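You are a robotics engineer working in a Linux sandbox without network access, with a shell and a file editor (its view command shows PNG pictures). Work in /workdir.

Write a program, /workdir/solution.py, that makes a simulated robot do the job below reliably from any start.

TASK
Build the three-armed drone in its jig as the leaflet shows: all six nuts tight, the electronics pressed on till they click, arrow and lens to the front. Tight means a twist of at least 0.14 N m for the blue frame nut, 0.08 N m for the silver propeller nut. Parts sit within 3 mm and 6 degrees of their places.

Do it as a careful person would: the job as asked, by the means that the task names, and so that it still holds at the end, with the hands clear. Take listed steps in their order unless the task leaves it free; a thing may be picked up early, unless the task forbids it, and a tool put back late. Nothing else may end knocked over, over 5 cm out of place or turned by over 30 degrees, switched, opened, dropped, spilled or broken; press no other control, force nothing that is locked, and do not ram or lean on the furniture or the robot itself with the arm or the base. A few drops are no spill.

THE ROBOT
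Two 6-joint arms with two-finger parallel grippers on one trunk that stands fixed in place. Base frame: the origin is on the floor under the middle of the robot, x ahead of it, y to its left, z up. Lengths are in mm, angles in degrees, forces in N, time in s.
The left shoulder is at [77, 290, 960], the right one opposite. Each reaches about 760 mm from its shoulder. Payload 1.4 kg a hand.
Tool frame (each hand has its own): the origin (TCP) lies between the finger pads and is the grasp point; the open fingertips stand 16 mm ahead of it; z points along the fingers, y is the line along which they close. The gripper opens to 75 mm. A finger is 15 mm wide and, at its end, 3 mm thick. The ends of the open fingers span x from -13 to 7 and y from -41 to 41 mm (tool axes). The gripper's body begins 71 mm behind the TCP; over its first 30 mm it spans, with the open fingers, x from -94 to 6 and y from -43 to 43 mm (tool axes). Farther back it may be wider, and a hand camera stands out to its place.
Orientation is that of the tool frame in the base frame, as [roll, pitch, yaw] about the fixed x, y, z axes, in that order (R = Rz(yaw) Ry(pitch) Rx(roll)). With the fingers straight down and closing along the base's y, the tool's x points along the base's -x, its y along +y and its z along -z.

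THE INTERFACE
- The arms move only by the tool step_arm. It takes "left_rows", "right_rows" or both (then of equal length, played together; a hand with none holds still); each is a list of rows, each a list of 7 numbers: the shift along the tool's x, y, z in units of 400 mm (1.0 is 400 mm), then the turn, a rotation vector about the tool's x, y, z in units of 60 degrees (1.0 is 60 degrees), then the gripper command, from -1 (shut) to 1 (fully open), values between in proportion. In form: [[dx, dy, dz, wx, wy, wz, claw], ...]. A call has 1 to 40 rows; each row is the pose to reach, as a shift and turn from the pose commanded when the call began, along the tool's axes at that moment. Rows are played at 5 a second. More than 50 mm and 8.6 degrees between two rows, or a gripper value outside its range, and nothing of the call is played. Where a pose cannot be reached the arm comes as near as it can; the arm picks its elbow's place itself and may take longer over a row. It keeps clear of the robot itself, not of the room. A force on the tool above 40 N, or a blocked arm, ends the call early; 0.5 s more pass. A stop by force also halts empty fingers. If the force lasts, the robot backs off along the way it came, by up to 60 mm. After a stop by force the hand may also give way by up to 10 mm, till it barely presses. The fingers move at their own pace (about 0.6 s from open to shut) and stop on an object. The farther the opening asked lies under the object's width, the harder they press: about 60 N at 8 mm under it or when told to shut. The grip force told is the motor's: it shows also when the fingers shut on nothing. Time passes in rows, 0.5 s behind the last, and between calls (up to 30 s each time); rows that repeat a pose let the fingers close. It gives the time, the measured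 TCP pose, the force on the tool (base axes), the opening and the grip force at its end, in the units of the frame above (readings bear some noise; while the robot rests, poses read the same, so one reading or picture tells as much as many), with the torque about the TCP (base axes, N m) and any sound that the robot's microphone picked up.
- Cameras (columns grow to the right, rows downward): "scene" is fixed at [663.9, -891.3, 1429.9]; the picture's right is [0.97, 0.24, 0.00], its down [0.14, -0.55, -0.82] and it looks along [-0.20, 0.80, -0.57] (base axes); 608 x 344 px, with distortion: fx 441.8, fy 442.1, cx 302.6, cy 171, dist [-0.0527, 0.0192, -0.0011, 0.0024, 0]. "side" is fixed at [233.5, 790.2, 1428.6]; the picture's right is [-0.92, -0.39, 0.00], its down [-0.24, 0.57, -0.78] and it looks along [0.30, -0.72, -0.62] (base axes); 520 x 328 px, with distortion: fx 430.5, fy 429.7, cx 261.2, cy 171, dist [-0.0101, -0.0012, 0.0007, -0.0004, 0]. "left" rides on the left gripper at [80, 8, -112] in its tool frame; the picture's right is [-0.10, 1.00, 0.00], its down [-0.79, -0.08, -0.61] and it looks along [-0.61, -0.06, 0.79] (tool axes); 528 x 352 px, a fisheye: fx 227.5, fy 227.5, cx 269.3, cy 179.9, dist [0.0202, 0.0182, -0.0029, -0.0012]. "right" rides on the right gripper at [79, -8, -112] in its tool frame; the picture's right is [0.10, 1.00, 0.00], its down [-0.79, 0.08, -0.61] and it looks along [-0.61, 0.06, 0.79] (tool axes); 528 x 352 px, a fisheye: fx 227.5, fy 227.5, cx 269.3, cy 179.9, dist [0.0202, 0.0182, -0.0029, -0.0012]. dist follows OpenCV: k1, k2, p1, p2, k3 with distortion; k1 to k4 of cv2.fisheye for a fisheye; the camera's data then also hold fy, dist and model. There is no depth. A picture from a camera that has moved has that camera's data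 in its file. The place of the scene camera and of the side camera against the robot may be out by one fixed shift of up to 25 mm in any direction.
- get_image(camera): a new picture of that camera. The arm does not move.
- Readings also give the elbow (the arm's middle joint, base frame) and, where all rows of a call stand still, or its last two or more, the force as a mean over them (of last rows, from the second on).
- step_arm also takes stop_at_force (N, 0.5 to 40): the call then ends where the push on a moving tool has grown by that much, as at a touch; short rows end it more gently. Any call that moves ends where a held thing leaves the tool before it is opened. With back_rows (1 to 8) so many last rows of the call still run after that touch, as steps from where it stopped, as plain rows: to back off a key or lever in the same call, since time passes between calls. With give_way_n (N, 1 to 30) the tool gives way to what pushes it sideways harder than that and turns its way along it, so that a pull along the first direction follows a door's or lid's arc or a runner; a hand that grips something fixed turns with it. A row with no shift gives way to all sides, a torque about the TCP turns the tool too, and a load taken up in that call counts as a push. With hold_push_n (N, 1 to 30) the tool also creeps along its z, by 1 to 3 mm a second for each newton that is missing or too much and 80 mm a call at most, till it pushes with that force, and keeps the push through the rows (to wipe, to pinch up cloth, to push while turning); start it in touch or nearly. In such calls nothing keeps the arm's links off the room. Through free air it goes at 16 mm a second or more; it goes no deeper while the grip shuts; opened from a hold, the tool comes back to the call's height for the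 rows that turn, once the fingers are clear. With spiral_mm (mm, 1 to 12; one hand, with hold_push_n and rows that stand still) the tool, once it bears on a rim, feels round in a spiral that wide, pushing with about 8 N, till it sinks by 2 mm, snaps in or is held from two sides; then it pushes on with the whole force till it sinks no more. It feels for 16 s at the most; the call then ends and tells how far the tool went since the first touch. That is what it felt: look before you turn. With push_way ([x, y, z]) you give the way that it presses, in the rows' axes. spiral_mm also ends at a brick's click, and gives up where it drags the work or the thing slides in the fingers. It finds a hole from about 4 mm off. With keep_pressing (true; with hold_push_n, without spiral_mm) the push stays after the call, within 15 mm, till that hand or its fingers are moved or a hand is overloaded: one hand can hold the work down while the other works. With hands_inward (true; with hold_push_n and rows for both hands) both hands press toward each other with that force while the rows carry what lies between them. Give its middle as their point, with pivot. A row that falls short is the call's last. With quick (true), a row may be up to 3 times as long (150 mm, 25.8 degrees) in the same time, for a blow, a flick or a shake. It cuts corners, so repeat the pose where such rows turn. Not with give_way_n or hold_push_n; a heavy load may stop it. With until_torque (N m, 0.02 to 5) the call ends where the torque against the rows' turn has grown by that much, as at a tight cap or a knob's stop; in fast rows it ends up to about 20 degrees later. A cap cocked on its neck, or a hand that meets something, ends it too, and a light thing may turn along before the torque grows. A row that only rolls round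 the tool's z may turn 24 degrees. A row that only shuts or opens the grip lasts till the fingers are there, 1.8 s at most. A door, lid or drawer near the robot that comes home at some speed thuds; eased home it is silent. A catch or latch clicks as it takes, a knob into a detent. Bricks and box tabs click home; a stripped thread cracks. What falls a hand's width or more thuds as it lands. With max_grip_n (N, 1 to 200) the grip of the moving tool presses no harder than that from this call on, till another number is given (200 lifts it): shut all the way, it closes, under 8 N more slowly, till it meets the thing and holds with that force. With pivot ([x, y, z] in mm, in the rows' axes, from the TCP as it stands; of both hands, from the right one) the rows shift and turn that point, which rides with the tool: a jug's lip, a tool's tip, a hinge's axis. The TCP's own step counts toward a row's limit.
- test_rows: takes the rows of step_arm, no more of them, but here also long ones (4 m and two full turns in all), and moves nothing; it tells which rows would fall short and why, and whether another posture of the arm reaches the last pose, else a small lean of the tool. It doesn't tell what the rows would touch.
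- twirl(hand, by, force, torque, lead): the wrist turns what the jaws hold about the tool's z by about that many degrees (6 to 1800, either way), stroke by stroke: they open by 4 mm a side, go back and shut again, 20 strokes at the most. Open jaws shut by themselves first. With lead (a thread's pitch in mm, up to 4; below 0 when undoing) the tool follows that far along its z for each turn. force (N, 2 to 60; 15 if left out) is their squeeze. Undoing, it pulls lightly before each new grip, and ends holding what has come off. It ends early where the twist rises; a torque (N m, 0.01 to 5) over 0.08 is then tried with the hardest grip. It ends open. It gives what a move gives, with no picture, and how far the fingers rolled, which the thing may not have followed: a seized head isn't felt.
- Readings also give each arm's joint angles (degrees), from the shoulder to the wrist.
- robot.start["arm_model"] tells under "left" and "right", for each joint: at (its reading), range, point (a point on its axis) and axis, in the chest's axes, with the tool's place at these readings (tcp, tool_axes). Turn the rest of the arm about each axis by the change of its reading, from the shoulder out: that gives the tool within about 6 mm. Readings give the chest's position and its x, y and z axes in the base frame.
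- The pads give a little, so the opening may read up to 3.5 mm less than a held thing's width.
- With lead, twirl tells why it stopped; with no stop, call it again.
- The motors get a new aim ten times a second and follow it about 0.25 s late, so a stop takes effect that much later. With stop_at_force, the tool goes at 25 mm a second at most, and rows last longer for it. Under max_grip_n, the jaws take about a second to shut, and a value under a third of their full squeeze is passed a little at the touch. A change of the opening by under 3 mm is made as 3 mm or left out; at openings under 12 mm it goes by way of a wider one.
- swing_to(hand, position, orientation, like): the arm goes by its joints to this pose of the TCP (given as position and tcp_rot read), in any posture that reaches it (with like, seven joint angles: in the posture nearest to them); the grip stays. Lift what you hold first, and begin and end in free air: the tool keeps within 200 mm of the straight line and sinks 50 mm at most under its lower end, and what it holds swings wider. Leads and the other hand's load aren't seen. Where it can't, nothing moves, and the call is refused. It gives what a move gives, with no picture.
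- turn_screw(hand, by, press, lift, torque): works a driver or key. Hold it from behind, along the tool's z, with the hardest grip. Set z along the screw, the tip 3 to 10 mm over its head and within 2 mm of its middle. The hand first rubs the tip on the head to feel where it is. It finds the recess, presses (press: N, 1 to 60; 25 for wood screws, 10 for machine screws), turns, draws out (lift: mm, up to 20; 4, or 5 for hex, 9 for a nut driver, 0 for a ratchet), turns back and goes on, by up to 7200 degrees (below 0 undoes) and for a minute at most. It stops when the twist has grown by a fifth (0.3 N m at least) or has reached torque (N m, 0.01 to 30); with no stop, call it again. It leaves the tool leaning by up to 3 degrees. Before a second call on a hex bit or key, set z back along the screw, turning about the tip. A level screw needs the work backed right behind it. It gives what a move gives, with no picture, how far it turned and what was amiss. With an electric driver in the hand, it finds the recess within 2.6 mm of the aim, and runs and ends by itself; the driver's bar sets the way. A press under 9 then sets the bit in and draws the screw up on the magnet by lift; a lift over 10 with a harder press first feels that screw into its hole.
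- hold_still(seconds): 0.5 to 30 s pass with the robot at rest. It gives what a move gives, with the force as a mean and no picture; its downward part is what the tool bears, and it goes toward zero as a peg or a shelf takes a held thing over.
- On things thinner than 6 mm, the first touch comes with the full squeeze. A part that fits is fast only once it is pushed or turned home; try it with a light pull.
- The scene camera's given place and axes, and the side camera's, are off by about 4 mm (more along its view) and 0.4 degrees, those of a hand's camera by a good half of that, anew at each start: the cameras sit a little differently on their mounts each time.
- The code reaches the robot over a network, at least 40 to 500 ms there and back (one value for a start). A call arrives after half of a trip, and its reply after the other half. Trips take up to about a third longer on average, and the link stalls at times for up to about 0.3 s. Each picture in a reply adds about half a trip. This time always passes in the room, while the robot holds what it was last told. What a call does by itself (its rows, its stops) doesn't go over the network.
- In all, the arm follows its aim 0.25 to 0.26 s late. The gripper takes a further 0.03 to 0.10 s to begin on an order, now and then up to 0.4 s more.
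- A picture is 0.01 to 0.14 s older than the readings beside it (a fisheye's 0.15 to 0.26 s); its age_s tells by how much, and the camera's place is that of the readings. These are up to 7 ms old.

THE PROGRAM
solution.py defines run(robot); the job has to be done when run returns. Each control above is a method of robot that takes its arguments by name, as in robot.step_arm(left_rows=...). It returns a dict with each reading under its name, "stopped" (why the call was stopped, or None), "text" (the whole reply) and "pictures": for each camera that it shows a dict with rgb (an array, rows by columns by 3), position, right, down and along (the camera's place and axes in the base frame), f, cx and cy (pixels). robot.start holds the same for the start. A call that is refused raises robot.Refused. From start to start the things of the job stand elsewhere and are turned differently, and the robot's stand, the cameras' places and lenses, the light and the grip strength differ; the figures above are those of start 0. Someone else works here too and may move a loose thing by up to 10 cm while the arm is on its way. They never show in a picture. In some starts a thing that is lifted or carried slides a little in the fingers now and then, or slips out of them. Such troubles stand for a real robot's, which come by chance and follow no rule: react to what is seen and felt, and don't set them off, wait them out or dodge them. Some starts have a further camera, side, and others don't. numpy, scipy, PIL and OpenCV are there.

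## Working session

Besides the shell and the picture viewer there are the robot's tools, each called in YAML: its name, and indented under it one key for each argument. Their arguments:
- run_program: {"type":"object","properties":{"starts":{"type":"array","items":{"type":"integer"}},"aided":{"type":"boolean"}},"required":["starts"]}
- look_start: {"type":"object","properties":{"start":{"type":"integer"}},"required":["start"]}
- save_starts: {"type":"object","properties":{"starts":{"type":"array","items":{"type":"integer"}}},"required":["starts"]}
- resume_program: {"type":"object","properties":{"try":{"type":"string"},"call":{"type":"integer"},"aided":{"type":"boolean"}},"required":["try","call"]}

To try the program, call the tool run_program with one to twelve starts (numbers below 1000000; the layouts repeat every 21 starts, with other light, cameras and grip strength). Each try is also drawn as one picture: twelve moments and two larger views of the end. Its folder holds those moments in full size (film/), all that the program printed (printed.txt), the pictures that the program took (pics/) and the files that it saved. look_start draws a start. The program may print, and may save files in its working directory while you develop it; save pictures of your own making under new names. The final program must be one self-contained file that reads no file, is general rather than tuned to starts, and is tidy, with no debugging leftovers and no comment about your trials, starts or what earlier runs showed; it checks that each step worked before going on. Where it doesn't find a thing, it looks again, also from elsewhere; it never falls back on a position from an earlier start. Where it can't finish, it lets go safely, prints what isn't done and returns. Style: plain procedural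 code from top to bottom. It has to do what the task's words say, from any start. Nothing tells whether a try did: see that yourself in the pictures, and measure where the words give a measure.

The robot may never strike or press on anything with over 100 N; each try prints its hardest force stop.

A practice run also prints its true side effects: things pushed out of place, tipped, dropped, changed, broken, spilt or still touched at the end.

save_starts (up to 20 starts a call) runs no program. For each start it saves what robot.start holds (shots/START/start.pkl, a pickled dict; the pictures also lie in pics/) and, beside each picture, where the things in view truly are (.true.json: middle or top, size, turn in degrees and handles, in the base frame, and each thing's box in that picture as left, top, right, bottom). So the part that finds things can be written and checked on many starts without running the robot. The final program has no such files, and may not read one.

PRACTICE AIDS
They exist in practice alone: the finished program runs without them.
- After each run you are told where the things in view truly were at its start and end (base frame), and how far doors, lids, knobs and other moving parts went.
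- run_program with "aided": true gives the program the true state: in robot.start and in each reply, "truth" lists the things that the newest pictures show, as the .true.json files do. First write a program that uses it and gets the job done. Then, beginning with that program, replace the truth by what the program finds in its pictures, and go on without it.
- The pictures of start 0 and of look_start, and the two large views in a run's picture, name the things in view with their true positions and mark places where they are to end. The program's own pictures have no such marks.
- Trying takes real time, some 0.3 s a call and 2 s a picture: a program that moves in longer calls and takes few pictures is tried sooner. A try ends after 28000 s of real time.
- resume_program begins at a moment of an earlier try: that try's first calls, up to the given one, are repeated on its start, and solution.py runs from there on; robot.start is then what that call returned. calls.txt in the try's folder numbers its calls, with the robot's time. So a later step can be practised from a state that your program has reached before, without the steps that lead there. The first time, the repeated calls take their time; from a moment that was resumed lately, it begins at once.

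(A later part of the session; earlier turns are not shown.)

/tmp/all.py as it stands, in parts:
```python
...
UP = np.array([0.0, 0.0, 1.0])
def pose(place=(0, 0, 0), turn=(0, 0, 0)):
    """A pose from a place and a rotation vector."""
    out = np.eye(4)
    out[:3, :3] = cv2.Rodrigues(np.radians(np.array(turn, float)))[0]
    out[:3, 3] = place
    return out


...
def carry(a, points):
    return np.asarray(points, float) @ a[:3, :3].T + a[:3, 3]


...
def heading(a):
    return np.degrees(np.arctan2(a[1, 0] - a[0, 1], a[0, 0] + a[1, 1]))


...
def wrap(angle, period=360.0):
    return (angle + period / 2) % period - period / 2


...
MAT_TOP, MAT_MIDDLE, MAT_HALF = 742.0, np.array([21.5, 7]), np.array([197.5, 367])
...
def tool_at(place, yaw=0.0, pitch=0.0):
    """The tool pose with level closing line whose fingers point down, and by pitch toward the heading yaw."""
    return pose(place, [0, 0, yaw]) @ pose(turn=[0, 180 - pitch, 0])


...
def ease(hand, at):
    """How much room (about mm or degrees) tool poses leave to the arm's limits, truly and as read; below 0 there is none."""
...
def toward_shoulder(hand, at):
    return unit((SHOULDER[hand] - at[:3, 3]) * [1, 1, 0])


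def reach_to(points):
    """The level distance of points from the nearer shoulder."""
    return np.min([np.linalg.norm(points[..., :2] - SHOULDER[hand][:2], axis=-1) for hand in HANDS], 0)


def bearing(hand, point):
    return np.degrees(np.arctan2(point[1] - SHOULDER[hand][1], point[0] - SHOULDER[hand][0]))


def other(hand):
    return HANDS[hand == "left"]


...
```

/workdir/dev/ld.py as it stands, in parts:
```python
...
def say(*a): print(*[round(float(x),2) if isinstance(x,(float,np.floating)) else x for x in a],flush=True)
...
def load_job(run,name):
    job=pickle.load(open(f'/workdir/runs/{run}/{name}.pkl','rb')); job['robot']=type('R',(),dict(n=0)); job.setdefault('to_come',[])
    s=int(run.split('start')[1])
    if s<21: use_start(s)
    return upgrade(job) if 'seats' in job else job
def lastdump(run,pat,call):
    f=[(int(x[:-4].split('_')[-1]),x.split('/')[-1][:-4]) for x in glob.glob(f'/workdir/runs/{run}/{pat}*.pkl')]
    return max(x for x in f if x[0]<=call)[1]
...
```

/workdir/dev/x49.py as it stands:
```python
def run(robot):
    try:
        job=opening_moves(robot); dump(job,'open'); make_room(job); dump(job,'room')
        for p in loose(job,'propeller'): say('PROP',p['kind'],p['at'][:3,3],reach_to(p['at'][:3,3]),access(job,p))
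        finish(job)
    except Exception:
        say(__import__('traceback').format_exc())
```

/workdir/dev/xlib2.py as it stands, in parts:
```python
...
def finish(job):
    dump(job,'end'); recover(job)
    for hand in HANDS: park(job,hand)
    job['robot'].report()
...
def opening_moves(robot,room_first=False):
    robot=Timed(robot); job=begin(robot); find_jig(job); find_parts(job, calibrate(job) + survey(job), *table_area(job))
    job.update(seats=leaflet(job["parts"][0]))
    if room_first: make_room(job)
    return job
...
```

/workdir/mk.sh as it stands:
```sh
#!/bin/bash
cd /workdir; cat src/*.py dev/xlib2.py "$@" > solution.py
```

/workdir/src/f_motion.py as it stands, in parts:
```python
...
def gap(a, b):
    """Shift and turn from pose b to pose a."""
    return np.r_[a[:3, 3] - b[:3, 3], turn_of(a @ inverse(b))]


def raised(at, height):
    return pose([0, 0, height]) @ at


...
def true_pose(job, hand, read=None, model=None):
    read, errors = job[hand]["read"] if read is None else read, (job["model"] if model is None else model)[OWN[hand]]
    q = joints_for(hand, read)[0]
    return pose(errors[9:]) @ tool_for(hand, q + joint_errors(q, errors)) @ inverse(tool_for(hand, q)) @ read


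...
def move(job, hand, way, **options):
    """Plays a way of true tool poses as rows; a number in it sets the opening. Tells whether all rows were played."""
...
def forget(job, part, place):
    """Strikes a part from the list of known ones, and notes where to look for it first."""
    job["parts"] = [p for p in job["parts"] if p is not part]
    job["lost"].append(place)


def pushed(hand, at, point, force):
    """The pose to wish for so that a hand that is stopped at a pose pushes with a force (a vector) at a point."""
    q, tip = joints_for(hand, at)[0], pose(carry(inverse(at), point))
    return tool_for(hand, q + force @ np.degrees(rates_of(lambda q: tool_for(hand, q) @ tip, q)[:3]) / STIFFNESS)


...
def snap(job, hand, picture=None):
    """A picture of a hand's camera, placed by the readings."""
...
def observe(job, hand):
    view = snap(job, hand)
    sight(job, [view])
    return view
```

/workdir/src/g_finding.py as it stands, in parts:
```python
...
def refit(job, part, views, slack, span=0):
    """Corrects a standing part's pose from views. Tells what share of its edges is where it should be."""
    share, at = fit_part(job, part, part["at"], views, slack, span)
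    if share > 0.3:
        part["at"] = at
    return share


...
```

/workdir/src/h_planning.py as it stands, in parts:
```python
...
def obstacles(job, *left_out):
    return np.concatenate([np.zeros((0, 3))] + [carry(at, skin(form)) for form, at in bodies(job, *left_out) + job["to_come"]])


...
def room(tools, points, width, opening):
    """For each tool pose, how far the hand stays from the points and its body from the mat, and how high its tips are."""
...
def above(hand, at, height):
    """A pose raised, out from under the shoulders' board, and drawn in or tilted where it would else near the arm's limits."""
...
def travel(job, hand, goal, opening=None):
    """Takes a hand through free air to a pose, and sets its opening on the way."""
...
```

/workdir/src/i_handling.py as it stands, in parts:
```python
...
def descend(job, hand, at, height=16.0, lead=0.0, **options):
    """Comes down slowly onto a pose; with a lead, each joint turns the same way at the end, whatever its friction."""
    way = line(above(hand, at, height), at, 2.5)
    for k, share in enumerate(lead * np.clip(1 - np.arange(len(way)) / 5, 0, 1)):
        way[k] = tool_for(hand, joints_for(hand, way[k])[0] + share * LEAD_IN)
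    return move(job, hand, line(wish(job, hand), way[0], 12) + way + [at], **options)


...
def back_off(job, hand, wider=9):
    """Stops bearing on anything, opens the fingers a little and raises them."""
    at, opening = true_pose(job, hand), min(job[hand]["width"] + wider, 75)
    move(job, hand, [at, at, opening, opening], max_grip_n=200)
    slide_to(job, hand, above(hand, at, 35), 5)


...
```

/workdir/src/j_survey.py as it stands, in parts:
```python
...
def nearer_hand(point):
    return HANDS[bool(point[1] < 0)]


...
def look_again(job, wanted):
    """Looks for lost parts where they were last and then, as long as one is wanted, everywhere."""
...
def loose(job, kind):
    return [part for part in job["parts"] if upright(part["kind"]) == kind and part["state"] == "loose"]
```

```bash
cd /workdir; for s in 27 29 2 4 5 9 10 15; do echo == $s; grep -E "^(HARD|COMB|PLAN|PROP|SETBACK|Trace)" runs/049_start$s/log.txt | sed 's/  */ /g;s/propeller/prop/' | cut -c1-70 | tr '\n' '|'; echo; done
```

```text
== 27
HARD prop -inf -inf [ 708.92 -124.25]|COMB prop right [ 27.71 -15.99 -0.77] 57.0|HARD prop nut -inf 2.2 [523.57 -69.85]|PLAN prop nut right 2.2 False (0, 0, 20, 5.5) [373.37 -80.22]|HARD prop -47.82 -47.82 [ 700.7 -125.69]|COMB prop right [ 27.72 -16.01 0.52] 53.0|HARD prop -34.11 -36.7 [701.38 54.05]|PLAN camera left 3.15 False (0, 180, 20, 7.5) [413.52 213.99]|HARD prop -34.21 -25.74 [701.38 54.05]|PLAN prop left -20.28 False (1, 210, 50, 4) [312.74 -79.91]|PROP prop [ 524.15 -309.02 741.78] 464.24 3.02|PROP prop [ 700.07 -125.95 741.86] 663.31 -22.14|PROP prop [316.83 -81.29 743.06] 337.33 3.4|
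== 29
HARD prop nut -inf 2.2 [523.53 25.34]|PLAN prop nut left 2.2 False (0, 255, 20, 5.5) [463.4 249.52]|HARD prop nut -8.25 0.6 [579.75 -7.13]|PLAN prop nut right 0.61 False (0, 345, 31, 5.5) [321.84 -33.25]|PROP prop [391.44 -86.9 742.81] 394.04 3.4|PROP prop [697.76 40.9 741.31] 688.39 -21.27|PROP prop [ 672.6 -186.98 742.16] 622.94 -13.56|
== 2
HARD prop nut -inf 0.6 [588.18 -24.8 ]|PLAN prop nut right 0.79 False (0, 30, 31, 5.5) [395.57 139.68]|HARD prop -45.18 1.9 [ 518.71 -131.58]|PLAN prop right 1.9 False (0, 0, 10, 4) [315.03 -20.37]|SETBACK something near the prop has been moved 63|HARD prop -46.27 1.9 [ 518.31 -132.51]|PLAN prop right 1.9 False (0, 0, 10, 4) [315.03 -20.37]|PROP prop [ 425.82 -345.27 742.49] 368.61 3.4|PROP prop [688.91 -93.19 742.56] 662.04 -6.06|PROP prop [316.08 -25.4 743.4 ] 375.47 3.4|
== 4
PLAN GPS, tipped by (0, 54, 0) right -10.28 False (0, 180, 54, 5.5) [3|HARD receiver -36.52 -36.52 [704.2 1.08]|PLAN receiver left -27.63 False (2, 165, 54, 2.5) [394.79 -0.19]|HARD controller -8.05 0.3 [618.87 33.8 ]|PLAN controller left 1.17 False (0, 0, 40, 7.5) [ 393.31 -160.66]|PROP prop [ 670.04 -257.98 741.85] 611.49 -2.42|PROP prop [ 519.03 -278.25 742.27] 459.54 3.03|PROP prop [ 733.55 -334.64 742.73] 674.44 -11.65|
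== 5
HARD prop -inf -31.29 [698.73 -23.85]|PLAN prop left -53.55 False (6, 165, 50, 2.5) [415.99 220.23]|HARD prop nut -inf 0.37 [662.79 47.64]|PLAN prop nut left -1.4 False (0, 315, 50, 5.5) [415.59 99.73]|PROP prop [ 664.29 -190.33 742.55] 614.16 -1.34|PROP prop [ 555.08 -315.81 742.05] 495.33 1.29|PROP prop [427.19 212.35 741.44] 377.51 3.4|
== 9
HARD prop -inf -inf [691.26 20.97]|COMB prop left [ 27.71 -16. -0.12] 55.0|PROP prop [ 609.57 -263.5 742.28] 550.78 -0.87|PROP prop [ 421.9 -424.25 742.55] 382.64 3.4|PROP prop [693.5 22.6 742.72] 691.57 -42.41|
== 10
HARD prop nut -inf 3.4 [ 531.94 -157.83]|PLAN prop nut right 3.4 False (0, 0, 10, 5.5) [ 493.8 -281.74]|HARD prop nut -18.01 4.13 [ 540.26 -194.41]|PLAN prop nut right 5.06 False (0, 285, 0, 7.5) [356.16 -80.11]|PROP prop [ 651.02 -233.18 741.95] 594.78 -20.62|PROP prop [ 391.35 -471.3 743.06] 373.01 3.4|PROP prop [ 725.97 -350.4 742.24] 667.88 -19.29|
== 15
HARD prop nut -inf -13.1 [687.67 -34.4 ]|PLAN prop nut right -9.13 False (0, 45, 52, 5.5) [ 473.42 -230.41]|PROP prop [ 502.99 -389.52 742.38] 451.94 3.4|PROP prop [ 716.97 -345.18 742.43] 658.52 -1.4|PROP prop [ 622.49 -235.36 742.18] 566.19 -10.98|
```

```bash
cd /workdir; cat > dev/x50.py <<'EOF'

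def true_prop(job,place):
    T=[t for t in job['robot'].truth if 'orange' in t['name']]
    return np.array(min(T,key=lambda t:np.linalg.norm(np.array(t['centre'])-place))['centre'],float)
def drag_try(job,rng):
    part=max(loose(job,'propeller'),key=lambda p:reach_to(p['at'][:3,3]))
    middle=part['at'][:3,3]; hand=nearer_hand(middle); inward=toward_shoulder(hand,part['at']); points=obstacles(job,part)
    if reach_to(middle)<712: return False
    skew=wrap(heading(part['at'])-bearing(hand,middle),180)
    mode=rng.choice(['axis','axis','side','radial']); force=rng.choice([0.3,1.0,2.5]); steep=rng.choice([1,1,-1])
    turn={'axis':np.clip(skew,-60,60),'side':np.sign(skew)*65,'radial':0}[mode]
    way=carry(pose(turn=turn*UP),inward)
    sign=-np.sign(skew)*steep
    spots=[*middle[:2],MAT_TOP+7]+np.arange(-1,30,3)[:,None]*way
    best=(-np.inf,)
    for roll,pitch,yaw in itertools.product(sign*np.array((45,50,55,60,70)),range(45,68),(0,12,-12)):
        tip=tool_at([0,0,0],bearing(hand,middle)+yaw,pitch)@pose(turn=roll*UP)
        low=min(carry(tip,[[7,-2.5,15],[7,2.5,15]]),key=lambda c:c[2])
        tools=np.array([pose(s-low)@tip for s in spots])
        rating=-pitch-abs(roll)/20-abs(yaw)/20
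        if rating>best[0] and ease(hand,tools).min()>3.5 and room(raised(tools[::3],2),points+2*UP,0,0)[0].min()>0: best=(rating,tools,roll,pitch,yaw,low)
    if len(best)==1: say('NOWAY',mode,steep); return True
    _,tools,roll,pitch,yaw,low=best
    park(job,other(hand)); travel(job,hand,above(hand,tools[0],45),0); descend(job,hand,above(hand,tools[0],18),14)
    view,before=observe(job,hand),part['at']; t0=true_prop(job,middle)
    share=refit(job,part,[view],[6,6,0.3,0.7,0.7,5],14)
    tools=pose((gap(part['at'],before)+gap(true_pose(job,hand),view['tool']))[:3]*[1,1,0])@tools
    descend(job,hand,raised(tools[0],-5),26); n=job['robot'].n
    down=gap(true_pose(job,hand),tools[0])[:3]; snap(job,hand)
    move(job,hand,[pushed(hand,t,carry(t,[1,0,15]),-force*UP) for t in [tools[0],tools[0],*tools]])
    end=gap(true_pose(job,hand),tools[-1])[:3]; snap(job,hand); err=(part['at'][:3,3]-t0)[:2]
    back_off(job,hand,0); place=part['at'][:3,3]; forget(job,part,place); look_again(job,lambda:False)
    t1=true_prop(job,place)
    say('RESULT',n,mode,'steep',steep,'F',force,'r',roll,'p',pitch,'y',yaw,'skew',round(skew),'reach',round(reach_to(t0)),'moved',round(np.linalg.norm(t1-t0)),'in',round(reach_to(t0)-reach_to(t1)),'err',err.round(1),'down',down.round(1),'endz',round(end[2]))
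    return True
def run(robot):
    try:
        rng=np.random.default_rng(int(robot.start['pictures']['left']['rgb'].sum()))
        job=opening_moves(robot)
        for _ in range(6):
            if not drag_try(job,rng): break
        finish(job)
    except Exception:
        say(__import__('traceback').format_exc())
EOF
./mk.sh dev/x50.py; cat > /tmp/t3.py <<'EOF'
exec(open('/workdir/dev/ld.py').read())
exec(open('/workdir/dev/x50.py').read())
def park(*a): raise KeyError
for r in ('049_start38','049_start39'):
  for k in range(6):
    job=load_job(r,lastdump(r,'open',99999))
    try: drag_try(job,np.random.default_rng(k))
    except KeyError:
        L=__import__('sys').exc_info()[2].tb_next.tb_frame.f_locals; print(r,[L[a] for a in ('mode','steep','roll','pitch','yaw','skew')])
EOF
python /tmp/t3.py | sed 's/np.[a-z0-9_]*//g'
```

```text
049_start38 [('radial'), (1), (-70.0), 61, 12, (46.33000391434314)]
049_start38 [('axis'), (-1), (70.0), 61, -12, (46.33000391434314)]
049_start38 [('radial'), (1), (-70.0), 61, 12, (46.33000391434314)]
049_start38 [('radial'), (1), (-70.0), 61, 12, (46.33000391434314)]
049_start38 [('side'), (-1), (70.0), 61, -12, (46.33000391434314)]
049_start38 [('side'), (1), (-70.0), 61, 12, (46.33000391434314)]
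049_start39 [('radial'), (1), (60.0), 61, -12, (-23.534811616240177)]
049_start39 [('axis'), (-1), (-70.0), 59, 12, (-23.534811616240177)]
049_start39 [('radial'), (1), (60.0), 61, -12, (-23.534811616240177)]
049_start39 [('radial'), (1), (60.0), 61, -12, (-23.534811616240177)]
NOWAY side -1
049_start39 [('side'), (1), (70.0), 59, -12, (-23.534811616240177)]
```

run_program:
  starts: [38,59,80,101,122,39,60,81,102,123]
  aided: true

```text
start 38: the program ran to its end; ended at 260 s after 109 calls; force stops 0; side effects: none; picture: runs/050_start38/film.png
truly, at the start (base frame, mm): motor arm middle [375.0, -192.0, 764.0], turned -97.0 degrees; orange propeller middle [736.0, -125.0, 746.0], turned 179.0 degrees; motor arm middle [444.0, -150.0, 764.0], turned -85.0 degrees; orange propeller middle [619.0, -250.0, 746.0], turned -121.0 degrees; motor arm middle [541.0, -218.0, 764.0], turned -96.0 degrees; orange propeller middle [747.0, -12.0, 746.0], turned 68.0 degrees; upper frame plate middle [498.0, 390.0, 765.0], turned 133.0 degrees; blue frame nut middle [386.0, 240.0, 748.0], turned -110.0 degrees; blue frame nut middle [475.0, 182.0, 748.0], turned -77.0 degrees; blue frame nut middle [457.0, 227.0, 748.0], turned -169.0 degrees; silver propeller nut middle [587.0, -17.0, 751.0], turned -65.0 degrees; silver propeller nut middle [511.0, -89.0, 751.0], turned -83.0 degrees; silver propeller nut middle [644.0, 9.0, 751.0], turned -55.0 degrees; flight controller middle [594.0, -86.0, 749.0], turned -170.0 degrees; flight battery middle [646.0, 290.0, 751.0], turned -120.0 degrees; nose camera middle [384.0, 74.0, 752.0], turned 117.0 degrees
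truly, at the end (base frame, mm): motor arm middle [375.0, -192.0, 764.0], turned -97.0 degrees; orange propeller middle [736.0, -125.0, 746.0], turned 179.0 degrees; motor arm middle [444.0, -150.0, 764.0], turned -85.0 degrees; orange propeller middle [619.0, -250.0, 746.0], turned -121.0 degrees; motor arm middle [541.0, -218.0, 764.0], turned -96.0 degrees; orange propeller middle [732.0, -51.0, 746.0], turned 79.0 degrees; upper frame plate middle [498.0, 390.0, 765.0], turned 133.0 degrees; blue frame nut middle [386.0, 240.0, 748.0], turned -110.0 degrees; blue frame nut middle [475.0, 182.0, 748.0], turned -77.0 degrees; blue frame nut middle [457.0, 227.0, 748.0], turned -169.0 degrees; silver propeller nut middle [587.0, -17.0, 751.0], turned -65.0 degrees; silver propeller nut middle [511.0, -89.0, 751.0], turned -83.0 degrees; silver propeller nut middle [644.0, 9.0, 751.0], turned -55.0 degrees; flight controller middle [594.0, -86.0, 749.0], turned -170.0 degrees; flight battery middle [646.0, 290.0, 751.0], turned -120.0 degrees; nose camera middle [384.0, 74.0, 752.0], turned 117.0 degrees

start 59: the program ran to its end; ended at 214 s after 98 calls; force stops 0; side effects: none; picture: runs/050_start59/film.png
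truly, at the start (base frame, mm): motor arm middle [375.0, -192.0, 764.0], turned -97.0 degrees; orange propeller middle [736.0, -125.0, 746.0], turned 179.0 degrees; motor arm middle [444.0, -150.0, 764.0], turned -85.0 degrees; orange propeller middle [619.0, -250.0, 746.0], turned -121.0 degrees; motor arm middle [541.0, -218.0, 764.0], turned -96.0 degrees; orange propeller middle [747.0, -12.0, 746.0], turned 68.0 degrees; upper frame plate middle [498.0, 390.0, 765.0], turned 133.0 degrees; blue frame nut middle [386.0, 240.0, 748.0], turned -110.0 degrees; blue frame nut middle [475.0, 182.0, 748.0], turned -77.0 degrees; blue frame nut middle [457.0, 227.0, 748.0], turned -169.0 degrees; silver propeller nut middle [587.0, -17.0, 751.0], turned -65.0 degrees; silver propeller nut middle [511.0, -89.0, 751.0], turned -83.0 degrees; silver propeller nut middle [644.0, 9.0, 751.0], turned -55.0 degrees; flight controller middle [594.0, -86.0, 749.0], turned -170.0 degrees; flight battery middle [646.0, 290.0, 751.0], turned -120.0 degrees; nose camera middle [384.0, 74.0, 752.0], turned 117.0 degrees
truly, at the end (base frame, mm): motor arm middle [375.0, -192.0, 764.0], turned -97.0 degrees; orange propeller middle [736.0, -125.0, 746.0], turned 179.0 degrees; motor arm middle [444.0, -150.0, 764.0], turned -85.0 degrees; orange propeller middle [619.0, -250.0, 746.0], turned -121.0 degrees; motor arm middle [541.0, -218.0, 764.0], turned -96.0 degrees; orange propeller middle [723.0, -46.0, 746.0], turned 72.0 degrees; upper frame plate middle [498.0, 390.0, 765.0], turned 133.0 degrees; blue frame nut middle [386.0, 240.0, 748.0], turned -110.0 degrees; blue frame nut middle [475.0, 182.0, 748.0], turned -77.0 degrees; blue frame nut middle [457.0, 227.0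, 748.0], turned -169.0 degrees; silver propeller nut middle [587.0, -17.0, 751.0], turned -65.0 degrees; silver propeller nut middle [511.0, -89.0, 751.0], turned -83.0 degrees; silver propeller nut middle [644.0, 9.0, 751.0], turned -55.0 degrees; flight controller middle [594.0, -86.0, 749.0], turned -170.0 degrees; flight battery middle [646.0, 290.0, 751.0], turned -120.0 degrees; nose camera middle [384.0, 74.0, 752.0], turned 117.0 degrees

start 80: the program ran to its end; ended at 188 s after 76 calls; force stops 0; side effects: none; picture: runs/050_start80/film.png
truly, at the start (base frame, mm): motor arm middle [375.0, -192.0, 764.0], turned -97.0 degrees; orange propeller middle [736.0, -125.0, 746.0], turned 179.0 degrees; motor arm middle [444.0, -150.0, 764.0], turned -85.0 degrees; orange propeller middle [619.0, -250.0, 746.0], turned -121.0 degrees; motor arm middle [541.0, -218.0, 764.0], turned -96.0 degrees; orange propeller middle [747.0, -12.0, 746.0], turned 68.0 degrees; upper frame plate middle [498.0, 390.0, 765.0], turned 133.0 degrees; blue frame nut middle [386.0, 240.0, 748.0], turned -110.0 degrees; blue frame nut middle [475.0, 182.0, 748.0], turned -77.0 degrees; blue frame nut middle [457.0, 227.0, 748.0], turned -169.0 degrees; silver propeller nut middle [587.0, -17.0, 751.0], turned -65.0 degrees; silver propeller nut middle [511.0, -89.0, 751.0], turned -83.0 degrees; silver propeller nut middle [644.0, 9.0, 751.0], turned -55.0 degrees; flight controller middle [594.0, -86.0, 749.0], turned -170.0 degrees; flight battery middle [646.0, 290.0, 751.0], turned -120.0 degrees; nose camera middle [384.0, 74.0, 752.0], turned 117.0 degrees
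truly, at the end (base frame, mm): motor arm middle [375.0, -192.0, 764.0], turned -97.0 degrees; orange propeller middle [736.0, -125.0, 746.0], turned 179.0 degrees; motor arm middle [444.0, -150.0, 764.0], turned -85.0 degrees; orange propeller middle [619.0, -250.0, 746.0], turned -121.0 degrees; motor arm middle [541.0, -218.0, 764.0], turned -96.0 degrees; orange propeller middle [722.0, -50.0, 746.0], turned 87.0 degrees; upper frame plate middle [498.0, 390.0, 765.0], turned 133.0 degrees; blue frame nut middle [386.0, 240.0, 748.0], turned -110.0 degrees; blue frame nut middle [475.0, 182.0, 748.0], turned -77.0 degrees; blue frame nut middle [457.0, 227.0, 748.0], turned -169.0 degrees; silver propeller nut middle [587.0, -17.0, 751.0], turned -65.0 degrees; silver propeller nut middle [511.0, -89.0, 751.0], turned -83.0 degrees; silver propeller nut middle [644.0, 9.0, 751.0], turned -55.0 degrees; flight controller middle [594.0, -86.0, 749.0], turned -170.0 degrees; flight battery middle [646.0, 290.0, 751.0], turned -120.0 degrees; nose camera middle [384.0, 74.0, 752.0], turned 117.0 degrees

start 101: the program ran to its end; ended at 244 s after 98 calls; force stops 0; side effects: none; picture: runs/050_start101/film.png
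truly, at the start (base frame, mm): motor arm middle [375.0, -192.0, 764.0], turned -97.0 degrees; orange propeller middle [736.0, -125.0, 746.0], turned 179.0 degrees; motor arm middle [444.0, -150.0, 764.0], turned -85.0 degrees; orange propeller middle [619.0, -250.0, 746.0], turned -121.0 degrees; motor arm middle [541.0, -218.0, 764.0], turned -96.0 degrees; orange propeller middle [747.0, -12.0, 746.0], turned 68.0 degrees; upper frame plate middle [498.0, 390.0, 765.0], turned 133.0 degrees; blue frame nut middle [386.0, 240.0, 748.0], turned -110.0 degrees; blue frame nut middle [475.0, 182.0, 748.0], turned -77.0 degrees; blue frame nut middle [457.0, 227.0, 748.0], turned -169.0 degrees; silver propeller nut middle [587.0, -17.0, 751.0], turned -65.0 degrees; silver propeller nut middle [511.0, -89.0, 751.0], turned -83.0 degrees; silver propeller nut middle [644.0, 9.0, 751.0], turned -55.0 degrees; flight controller middle [594.0, -86.0, 749.0], turned -170.0 degrees; flight battery middle [646.0, 290.0, 751.0], turned -120.0 degrees; nose camera middle [384.0, 74.0, 752.0], turned 117.0 degrees
truly, at the end (base frame, mm): motor arm middle [375.0, -192.0, 764.0], turned -97.0 degrees; orange propeller middle [736.0, -125.0, 746.0], turned 179.0 degrees; motor arm middle [444.0, -150.0, 764.0], turned -85.0 degrees; orange propeller middle [619.0, -250.0, 746.0], turned -121.0 degrees; motor arm middle [541.0, -218.0, 764.0], turned -96.0 degrees; orange propeller middle [723.0, -59.0, 746.0], turned 69.0 degrees; upper frame plate middle [498.0, 390.0, 765.0], turned 133.0 degrees; blue frame nut middle [386.0, 240.0, 748.0], turned -110.0 degrees; blue frame nut middle [475.0, 182.0, 748.0], turned -77.0 degrees; blue frame nut middle [457.0, 227.0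, 748.0], turned -169.0 degrees; silver propeller nut middle [587.0, -17.0, 751.0], turned -65.0 degrees; silver propeller nut middle [511.0, -89.0, 751.0], turned -83.0 degrees; silver propeller nut middle [644.0, 9.0, 751.0], turned -55.0 degrees; flight controller middle [594.0, -86.0, 749.0], turned -170.0 degrees; flight battery middle [646.0, 290.0, 751.0], turned -120.0 degrees; nose camera middle [384.0, 74.0, 752.0], turned 117.0 degrees

start 122: the program ran to its end; ended at 196 s after 95 calls; force stops 0; side effects: none; picture: runs/050_start122/film.png
truly, at the start (base frame, mm): motor arm middle [375.0, -192.0, 764.0], turned -97.0 degrees; orange propeller middle [736.0, -125.0, 746.0], turned 179.0 degrees; motor arm middle [444.0, -150.0, 764.0], turned -85.0 degrees; orange propeller middle [619.0, -250.0, 746.0], turned -121.0 degrees; motor arm middle [541.0, -218.0, 764.0], turned -96.0 degrees; orange propeller middle [747.0, -12.0, 746.0], turned 68.0 degrees; upper frame plate middle [498.0, 390.0, 765.0], turned 133.0 degrees; blue frame nut middle [386.0, 240.0, 748.0], turned -110.0 degrees; blue frame nut middle [475.0, 182.0, 748.0], turned -77.0 degrees; blue frame nut middle [457.0, 227.0, 748.0], turned -169.0 degrees; silver propeller nut middle [587.0, -17.0, 751.0], turned -65.0 degrees; silver propeller nut middle [511.0, -89.0, 751.0], turned -83.0 degrees; silver propeller nut middle [644.0, 9.0, 751.0], turned -55.0 degrees; flight controller middle [594.0, -86.0, 749.0], turned -170.0 degrees; flight battery middle [646.0, 290.0, 751.0], turned -120.0 degrees; nose camera middle [384.0, 74.0, 752.0], turned 117.0 degrees
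truly, at the end (base frame, mm): motor arm middle [375.0, -192.0, 764.0], turned -97.0 degrees; orange propeller middle [736.0, -125.0, 746.0], turned 179.0 degrees; motor arm middle [444.0, -150.0, 764.0], turned -85.0 degrees; orange propeller middle [619.0, -250.0, 746.0], turned -121.0 degrees; motor arm middle [541.0, -218.0, 764.0], turned -96.0 degrees; orange propeller middle [722.0, -37.0, 749.0], turned 81.0 degrees; upper frame plate middle [498.0, 390.0, 765.0], turned 133.0 degrees; blue frame nut middle [386.0, 240.0, 748.0], turned -110.0 degrees; blue frame nut middle [475.0, 182.0, 748.0], turned -77.0 degrees; blue frame nut middle [457.0, 227.0, 748.0], turned -169.0 degrees; silver propeller nut middle [587.0, -17.0, 751.0], turned -65.0 degrees; silver propeller nut middle [511.0, -89.0, 751.0], turned -83.0 degrees; silver propeller nut middle [644.0, 9.0, 751.0], turned -55.0 degrees; flight controller middle [594.0, -86.0, 749.0], turned -170.0 degrees; flight battery middle [646.0, 290.0, 751.0], turned -120.0 degrees; nose camera middle [384.0, 74.0, 752.0], turned 117.0 degrees

start 39: the program ran to its end; ended at 154 s after 66 calls; force stops 0; side effects: none; picture: runs/050_start39/film.png
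truly, at the start (base frame, mm): motor arm middle [461.0, 86.0, 764.0], turned -32.0 degrees; orange propeller middle [659.0, 272.0, 746.0], turned -41.0 degrees; motor arm middle [557.0, 104.0, 764.0], turned -46.0 degrees; orange propeller middle [802.0, 248.0, 746.0], turned 152.0 degrees; motor arm middle [629.0, 195.0, 764.0], turned -18.0 degrees; orange propeller middle [705.0, 93.0, 746.0], turned -143.0 degrees; upper frame plate middle [122.0, 518.0, 760.0], turned 151.0 degrees; blue frame nut middle [246.0, 357.0, 748.0], turned -16.0 degrees; blue frame nut middle [331.0, 184.0, 748.0], turned -59.0 degrees; blue frame nut middle [266.0, 279.0, 748.0], turned -71.0 degrees; silver propeller nut middle [473.0, 435.0, 751.0], turned -40.0 degrees; silver propeller nut middle [551.0, 366.0, 751.0], turned -48.0 degrees; silver propeller nut middle [565.0, 451.0, 751.0], turned -25.0 degrees; flight controller middle [295.0, 337.0, 749.0], turned 148.0 degrees; flight battery middle [340.0, 524.0, 751.0], turned 53.0 degrees; nose camera middle [353.0, 232.0, 752.0], turned 73.0 degrees
truly, at the end (base frame, mm): motor arm middle [461.0, 86.0, 764.0], turned -32.0 degrees; orange propeller middle [659.0, 272.0, 746.0], turned -41.0 degrees; motor arm middle [557.0, 104.0, 764.0], turned -46.0 degrees; orange propeller middle [762.0, 252.0, 746.0], turned 153.0 degrees; motor arm middle [629.0, 195.0, 764.0], turned -18.0 degrees; orange propeller middle [705.0, 93.0, 746.0], turned -143.0 degrees; upper frame plate middle [122.0, 518.0, 760.0], turned 151.0 degrees; blue frame nut middle [246.0, 357.0, 748.0], turned -16.0 degrees; blue frame nut middle [331.0, 184.0, 748.0], turned -59.0 degrees; blue frame nut middle [266.0, 279.0, 748.0], turned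 -71.0 degrees; silver propeller nut middle [473.0, 435.0, 751.0], turned -40.0 degrees; silver propeller nut middle [551.0, 366.0, 751.0], turned -48.0 degrees; silver propeller nut middle [565.0, 451.0, 751.0], turned -25.0 degrees; flight controller middle [295.0, 337.0, 749.0], turned 148.0 degrees; flight battery middle [340.0, 524.0, 751.0], turned 53.0 degrees; nose camera middle [353.0, 232.0, 752.0], turned 73.0 degrees

start 60: the program ran to its end; ended at 200 s after 88 calls; force stops 0; side effects: none; picture: runs/050_start60/film.png
truly, at the start (base frame, mm): motor arm middle [461.0, 86.0, 764.0], turned -32.0 degrees; orange propeller middle [659.0, 272.0, 746.0], turned -41.0 degrees; motor arm middle [557.0, 104.0, 764.0], turned -46.0 degrees; orange propeller middle [802.0, 248.0, 746.0], turned 152.0 degrees; motor arm middle [629.0, 195.0, 764.0], turned -18.0 degrees; orange propeller middle [705.0, 93.0, 746.0], turned -143.0 degrees; upper frame plate middle [122.0, 518.0, 760.0], turned 151.0 degrees; blue frame nut middle [246.0, 357.0, 748.0], turned -16.0 degrees; blue frame nut middle [331.0, 184.0, 748.0], turned -59.0 degrees; blue frame nut middle [266.0, 279.0, 748.0], turned -71.0 degrees; silver propeller nut middle [473.0, 435.0, 751.0], turned -40.0 degrees; silver propeller nut middle [551.0, 366.0, 751.0], turned -48.0 degrees; silver propeller nut middle [565.0, 451.0, 751.0], turned -25.0 degrees; flight controller middle [295.0, 337.0, 749.0], turned 148.0 degrees; flight battery middle [340.0, 524.0, 751.0], turned 53.0 degrees; nose camera middle [353.0, 232.0, 752.0], turned 73.0 degrees
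truly, at the end (base frame, mm): motor arm middle [461.0, 86.0, 764.0], turned -32.0 degrees; orange propeller middle [659.0, 272.0, 746.0], turned -41.0 degrees; motor arm middle [557.0, 104.0, 764.0], turned -46.0 degrees; orange propeller middle [760.0, 255.0, 746.0], turned 151.0 degrees; motor arm middle [629.0, 195.0, 764.0], turned -18.0 degrees; orange propeller middle [705.0, 93.0, 746.0], turned -143.0 degrees; upper frame plate middle [122.0, 518.0, 760.0], turned 151.0 degrees; blue frame nut middle [246.0, 357.0, 748.0], turned -16.0 degrees; blue frame nut middle [331.0, 184.0, 748.0], turned -59.0 degrees; blue frame nut middle [266.0, 279.0, 748.0], turned -71.0 degrees; silver propeller nut middle [473.0, 435.0, 751.0], turned -40.0 degrees; silver propeller nut middle [551.0, 366.0, 751.0], turned -48.0 degrees; silver propeller nut middle [565.0, 451.0, 751.0], turned -25.0 degrees; flight controller middle [295.0, 337.0, 749.0], turned 148.0 degrees; flight battery middle [340.0, 524.0, 751.0], turned 53.0 degrees; nose camera middle [353.0, 232.0, 752.0], turned 73.0 degrees

start 81: the program ran to its end; ended at 152 s after 66 calls; force stops 0; side effects: none; picture: runs/050_start81/film.png
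truly, at the start (base frame, mm): motor arm middle [461.0, 86.0, 764.0], turned -32.0 degrees; orange propeller middle [659.0, 272.0, 746.0], turned -41.0 degrees; motor arm middle [557.0, 104.0, 764.0], turned -46.0 degrees; orange propeller middle [802.0, 248.0, 746.0], turned 152.0 degrees; motor arm middle [629.0, 195.0, 764.0], turned -18.0 degrees; orange propeller middle [705.0, 93.0, 746.0], turned -143.0 degrees; upper frame plate middle [122.0, 518.0, 760.0], turned 151.0 degrees; blue frame nut middle [246.0, 357.0, 748.0], turned -16.0 degrees; blue frame nut middle [331.0, 184.0, 748.0], turned -59.0 degrees; blue frame nut middle [266.0, 279.0, 748.0], turned -71.0 degrees; silver propeller nut middle [473.0, 435.0, 751.0], turned -40.0 degrees; silver propeller nut middle [551.0, 366.0, 751.0], turned -48.0 degrees; silver propeller nut middle [565.0, 451.0, 751.0], turned -25.0 degrees; flight controller middle [295.0, 337.0, 749.0], turned 148.0 degrees; flight battery middle [340.0, 524.0, 751.0], turned 53.0 degrees; nose camera middle [353.0, 232.0, 752.0], turned 73.0 degrees
truly, at the end (base frame, mm): motor arm middle [461.0, 86.0, 764.0], turned -32.0 degrees; orange propeller middle [659.0, 272.0, 746.0], turned -41.0 degrees; motor arm middle [557.0, 104.0, 764.0], turned -46.0 degrees; orange propeller middle [765.0, 260.0, 746.0], turned 153.0 degrees; motor arm middle [629.0, 195.0, 764.0], turned -18.0 degrees; orange propeller middle [705.0, 93.0, 746.0], turned -143.0 degrees; upper frame plate middle [122.0, 518.0, 760.0], turned 151.0 degrees; blue frame nut middle [246.0, 357.0, 748.0], turned -16.0 degrees; blue frame nut middle [331.0, 184.0, 748.0], turned -59.0 degrees; blue frame nut middle [266.0, 279.0, 748.0], turned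 -71.0 degrees; silver propeller nut middle [473.0, 435.0, 751.0], turned -40.0 degrees; silver propeller nut middle [551.0, 366.0, 751.0], turned -48.0 degrees; silver propeller nut middle [565.0, 451.0, 751.0], turned -25.0 degrees; flight controller middle [295.0, 337.0, 749.0], turned 148.0 degrees; flight battery middle [340.0, 524.0, 751.0], turned 53.0 degrees; nose camera middle [353.0, 232.0, 752.0], turned 73.0 degrees

start 102: the program ran to its end; ended at 167 s after 77 calls; force stops 0; side effects: none; picture: runs/050_start102/film.png
truly, at the start (base frame, mm): motor arm middle [461.0, 86.0, 764.0], turned -32.0 degrees; orange propeller middle [659.0, 272.0, 746.0], turned -41.0 degrees; motor arm middle [557.0, 104.0, 764.0], turned -46.0 degrees; orange propeller middle [802.0, 248.0, 746.0], turned 152.0 degrees; motor arm middle [629.0, 195.0, 764.0], turned -18.0 degrees; orange propeller middle [705.0, 93.0, 746.0], turned -143.0 degrees; upper frame plate middle [122.0, 518.0, 760.0], turned 151.0 degrees; blue frame nut middle [246.0, 357.0, 748.0], turned -16.0 degrees; blue frame nut middle [331.0, 184.0, 748.0], turned -59.0 degrees; blue frame nut middle [266.0, 279.0, 748.0], turned -71.0 degrees; silver propeller nut middle [473.0, 435.0, 751.0], turned -40.0 degrees; silver propeller nut middle [551.0, 366.0, 751.0], turned -48.0 degrees; silver propeller nut middle [565.0, 451.0, 751.0], turned -25.0 degrees; flight controller middle [295.0, 337.0, 749.0], turned 148.0 degrees; flight battery middle [340.0, 524.0, 751.0], turned 53.0 degrees; nose camera middle [353.0, 232.0, 752.0], turned 73.0 degrees
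truly, at the end (base frame, mm): motor arm middle [461.0, 86.0, 764.0], turned -32.0 degrees; orange propeller middle [659.0, 272.0, 746.0], turned -41.0 degrees; motor arm middle [557.0, 104.0, 764.0], turned -46.0 degrees; orange propeller middle [760.0, 271.0, 746.0], turned 152.0 degrees; motor arm middle [629.0, 195.0, 764.0], turned -18.0 degrees; orange propeller middle [705.0, 93.0, 746.0], turned -143.0 degrees; upper frame plate middle [122.0, 518.0, 760.0], turned 151.0 degrees; blue frame nut middle [246.0, 357.0, 748.0], turned -16.0 degrees; blue frame nut middle [331.0, 184.0, 748.0], turned -59.0 degrees; blue frame nut middle [266.0, 279.0, 748.0], turned -71.0 degrees; silver propeller nut middle [473.0, 435.0, 751.0], turned -40.0 degrees; silver propeller nut middle [551.0, 366.0, 751.0], turned -48.0 degrees; silver propeller nut middle [565.0, 451.0, 751.0], turned -25.0 degrees; flight controller middle [295.0, 337.0, 749.0], turned 148.0 degrees; flight battery middle [340.0, 524.0, 751.0], turned 53.0 degrees; nose camera middle [353.0, 232.0, 752.0], turned 73.0 degrees

start 123: the program ran to its end; ended at 172 s after 77 calls; force stops 0; side effects: none; picture: runs/050_start123/film.png
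truly, at the start (base frame, mm): motor arm middle [461.0, 86.0, 764.0], turned -32.0 degrees; orange propeller middle [659.0, 272.0, 746.0], turned -41.0 degrees; motor arm middle [557.0, 104.0, 764.0], turned -46.0 degrees; orange propeller middle [802.0, 248.0, 746.0], turned 152.0 degrees; motor arm middle [629.0, 195.0, 764.0], turned -18.0 degrees; orange propeller middle [705.0, 93.0, 746.0], turned -143.0 degrees; upper frame plate middle [122.0, 518.0, 760.0], turned 151.0 degrees; blue frame nut middle [246.0, 357.0, 748.0], turned -16.0 degrees; blue frame nut middle [331.0, 184.0, 748.0], turned -59.0 degrees; blue frame nut middle [266.0, 279.0, 748.0], turned -71.0 degrees; silver propeller nut middle [473.0, 435.0, 751.0], turned -40.0 degrees; silver propeller nut middle [551.0, 366.0, 751.0], turned -48.0 degrees; silver propeller nut middle [565.0, 451.0, 751.0], turned -25.0 degrees; flight controller middle [295.0, 337.0, 749.0], turned 148.0 degrees; flight battery middle [340.0, 524.0, 751.0], turned 53.0 degrees; nose camera middle [353.0, 232.0, 752.0], turned 73.0 degrees
truly, at the end (base frame, mm): motor arm middle [461.0, 86.0, 764.0], turned -32.0 degrees; orange propeller middle [659.0, 272.0, 746.0], turned -41.0 degrees; motor arm middle [557.0, 104.0, 764.0], turned -46.0 degrees; orange propeller middle [763.0, 252.0, 746.0], turned 149.0 degrees; motor arm middle [629.0, 195.0, 764.0], turned -18.0 degrees; orange propeller middle [705.0, 93.0, 746.0], turned -143.0 degrees; upper frame plate middle [122.0, 518.0, 760.0], turned 151.0 degrees; blue frame nut middle [246.0, 357.0, 748.0], turned -16.0 degrees; blue frame nut middle [331.0, 184.0, 748.0], turned -59.0 degrees; blue frame nut middle [266.0, 279.0, 748.0], turned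 -71.0 degrees; silver propeller nut middle [473.0, 435.0, 751.0], turned -40.0 degrees; silver propeller nut middle [551.0, 366.0, 751.0], turned -48.0 degrees; silver propeller nut middle [565.0, 451.0, 751.0], turned -25.0 degrees; flight controller middle [295.0, 337.0, 749.0], turned 148.0 degrees; flight battery middle [340.0, 524.0, 751.0], turned 53.0 degrees; nose camera middle [353.0, 232.0, 752.0], turned 73.0 degrees
```

```bash
cd /workdir; for s in 38 59 80 101 122 39 60 81 102 123; do echo == $s; grep -E "^(RESULT|NOWAY|Trace|.*Error)" runs/050_start$s/log.txt | sed 's/  */ /g;s/RESULT //;s/\[ /[/g'; done
```

```text
== 38
46 axis steep 1 F 0.3 r -70.0 p 61 y 12 skew 47 reach 745 moved 5 in 4 err [-2.4 -4.3] down [1.1 1.5 0.6] endz -7
57 side steep 1 F 1.0 r -70.0 p 58 y 12 skew 50 reach 741 moved 20 in 11 err [-2.4 -3.7] down [1.5 -0.7 -0.7] endz -3
68 side steep -1 F 1.0 r 70.0 p 54 y -12 skew 48 reach 729 moved 4 in 2 err [-2.8 -0.4] down [-1. 3.4 -1.6] endz -6
79 side steep -1 F 2.5 r 70.0 p 53 y -12 skew 50 reach 727 moved 8 in 6 err [-2.5 -1. ] down [0.5 2.7 -1. ] endz -6
90 side steep -1 F 1.0 r 70.0 p 51 y -12 skew 56 reach 721 moved 4 in 2 err [-0.7 -2.2] down [0.4 2.4 -0.3] endz -6
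101 radial steep -1 F 0.3 r 70.0 p 50 y -12 skew 57 reach 719 moved 2 in 2 err [-0.7 -2. ] down [0.5 2.1 0.7] endz -9
== 59
46 radial steep 1 F 0.3 r -70.0 p 60 y 12 skew 46 reach 745 moved 3 in 3 err [-3.1 -5.3] down [-0.5 2.3 -2.9] endz -10
57 radial steep 1 F 0.3 r -70.0 p 58 y 12 skew 46 reach 742 moved 0 in 0 err [-4.2 -2.7] down [0.4 -1.6 -1.7] endz -10
68 radial steep -1 F 0.3 r 70.0 p 58 y -12 skew 47 reach 742 moved 2 in 2 err [-5.7 -0. ] down [-0.3 0.4 -2.1] endz -8
79 axis steep 1 F 1.0 r -70.0 p 58 y 12 skew 48 reach 740 moved 23 in 19 err [-3.7 -3.5] down [0.8 -1.7 -2.5] endz -3
90 side steep 1 F 2.5 r -70.0 p 50 y 12 skew 52 reach 721 moved 15 in 11 err [-2.3 -3.5] down [0.4 0. -0.2] endz -3
== 80
46 axis steep -1 F 1.0 r 70.0 p 60 y -12 skew 46 reach 745 moved 14 in 13 err [-3.7 -0.7] down [1.2 1.8 1.5] endz -5
57 radial steep 1 F 0.3 r -70.0 p 55 y 12 skew 48 reach 732 moved 18 in 17 err [-3.1 -3.4] down [1.7 -0.4 -0.4] endz -2
68 side steep 1 F 1.0 r -70.0 p 48 y 12 skew 65 reach 715 moved 15 in 7 err [-1.1 0.4] down [1.7 -3.4 -0.1] endz -1
== 101
46 axis steep 1 F 2.5 r -70.0 p 61 y 12 skew 47 reach 745 moved 15 in 13 err [-0.5 -2.8] down [1. 1.2 0.7] endz -2
57 radial steep -1 F 0.3 r 70.0 p 54 y -12 skew 49 reach 731 moved 0 in 0 err [-2.3 -1.1] down [0.4 2.5 0.2] endz -7
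68 axis steep -1 F 1.0 r 70.0 p 54 y -12 skew 48 reach 731 moved 9 in 7 err [-1.8 -1. ] down [1.6 2.4 -0.3] endz -5
79 side steep 1 F 2.5 r -70.0 p 52 y 12 skew 51 reach 724 moved 12 in 9 err [-2.1 -0.5] down [1.9 -0.8 2.1] endz -2
90 side steep 1 F 1.0 r -70.0 p 49 y 12 skew 50 reach 716 moved 18 in 10 err [-2. -1.4] down [0.9 -1.9 -1.5] endz -2
== 122
46 axis steep -1 F 0.3 r 70.0 p 61 y -12 skew 46 reach 745 moved 7 in 5 err [-3. -1.6] down [0.8 2.4 -0.2] endz -7
57 axis steep -1 F 0.3 r 70.0 p 58 y -12 skew 50 reach 740 moved 3 in 2 err [-4.6 -0.9] down [0.1 0.9 -1.5] endz -8
68 radial steep 1 F 2.5 r -70.0 p 57 y 12 skew 60 reach 738 moved 19 in 18 err [-2.4 -1.8] down [0.7 -0.1 -1.8] endz -9
83 axis steep 1 F 2.5 r -70.0 p 50 y 12 skew 61 reach 720 moved 12 in 7 err [-0.4 -3.1] down [1.9 1.6 3.7] endz 4
== 39
47 axis steep 1 F 1.0 r 60.0 p 61 y -12 skew -24 reach 744 moved 12 in 12 err [-2.6 1.5] down [1.2 -0.2 -0. ] endz -7
58 radial steep 1 F 2.5 r 60.0 p 56 y -12 skew -22 reach 732 moved 28 in 28 err [-3.7 0.4] down [0.8 1.3 -0.8] endz -3
== 60
47 axis steep -1 F 1.0 r -70.0 p 59 y 12 skew -23 reach 744 moved 3 in 3 err [-3. 2.2] down [0.9 -1.3 -1.1] endz -6
58 axis steep 1 F 0.3 r 60.0 p 60 y -12 skew -24 reach 741 moved 5 in 5 err [-1.8 2.5] down [0.6 0.7 -1.8] endz -5
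69 radial steep -1 F 1.0 r -70.0 p 56 y 12 skew -24 reach 736 moved 11 in 10 err [-3.3 2.5] down [0.5 -1. -2.4] endz -8
80 radial steep 1 F 2.5 r 60.0 p 54 y -12 skew -25 reach 725 moved 24 in 24 err [-1.3 2.1] down [0.4 0.8 -1.5] endz -2
== 81
47 side steep 1 F 2.5 r 70.0 p 60 y -12 skew -23 reach 744 moved 14 in 10 err [-1.1 4.5] down [2.3 -0.7 -0.3] endz -2
58 radial steep 1 F 2.5 r 55.0 p 58 y -12 skew -22 reach 734 moved 28 in 28 err [-2.3 2.9] down [0.5 0.7 -1.8] endz -2
== 102
47 axis steep -1 F 0.3 r -70.0 p 59 y 12 skew -23 reach 744 moved 6 in 5 err [-4.4 1. ] down [1.4 -1. -0.4] endz -6
58 side steep -1 F 2.5 r -70.0 p 59 y 0 skew -25 reach 739 moved 19 in 14 err [-5.5 4. ] down [1.2 -0.6 -1. ] endz -3
69 axis steep 1 F 0.3 r 70.0 p 51 y -12 skew -23 reach 725 moved 25 in 24 err [-2. 2.] down [1.9 1.3 -1.2] endz -2
== 123
47 axis steep 1 F 0.3 r 60.0 p 61 y -12 skew -24 reach 744 moved 5 in 5 err [-1. 0.9] down [1.1 0.8 -0.6] endz -5
58 axis steep 1 F 0.3 r 60.0 p 58 y -12 skew -24 reach 739 moved 8 in 8 err [-3. 3.9] down [1.4 0.8 -0.5] endz -6
69 radial steep 1 F 0.3 r 60.0 p 55 y -12 skew -24 reach 731 moved 26 in 26 err [-2.7 3.9] down [1.6 1.3 0.3] endz -1
```

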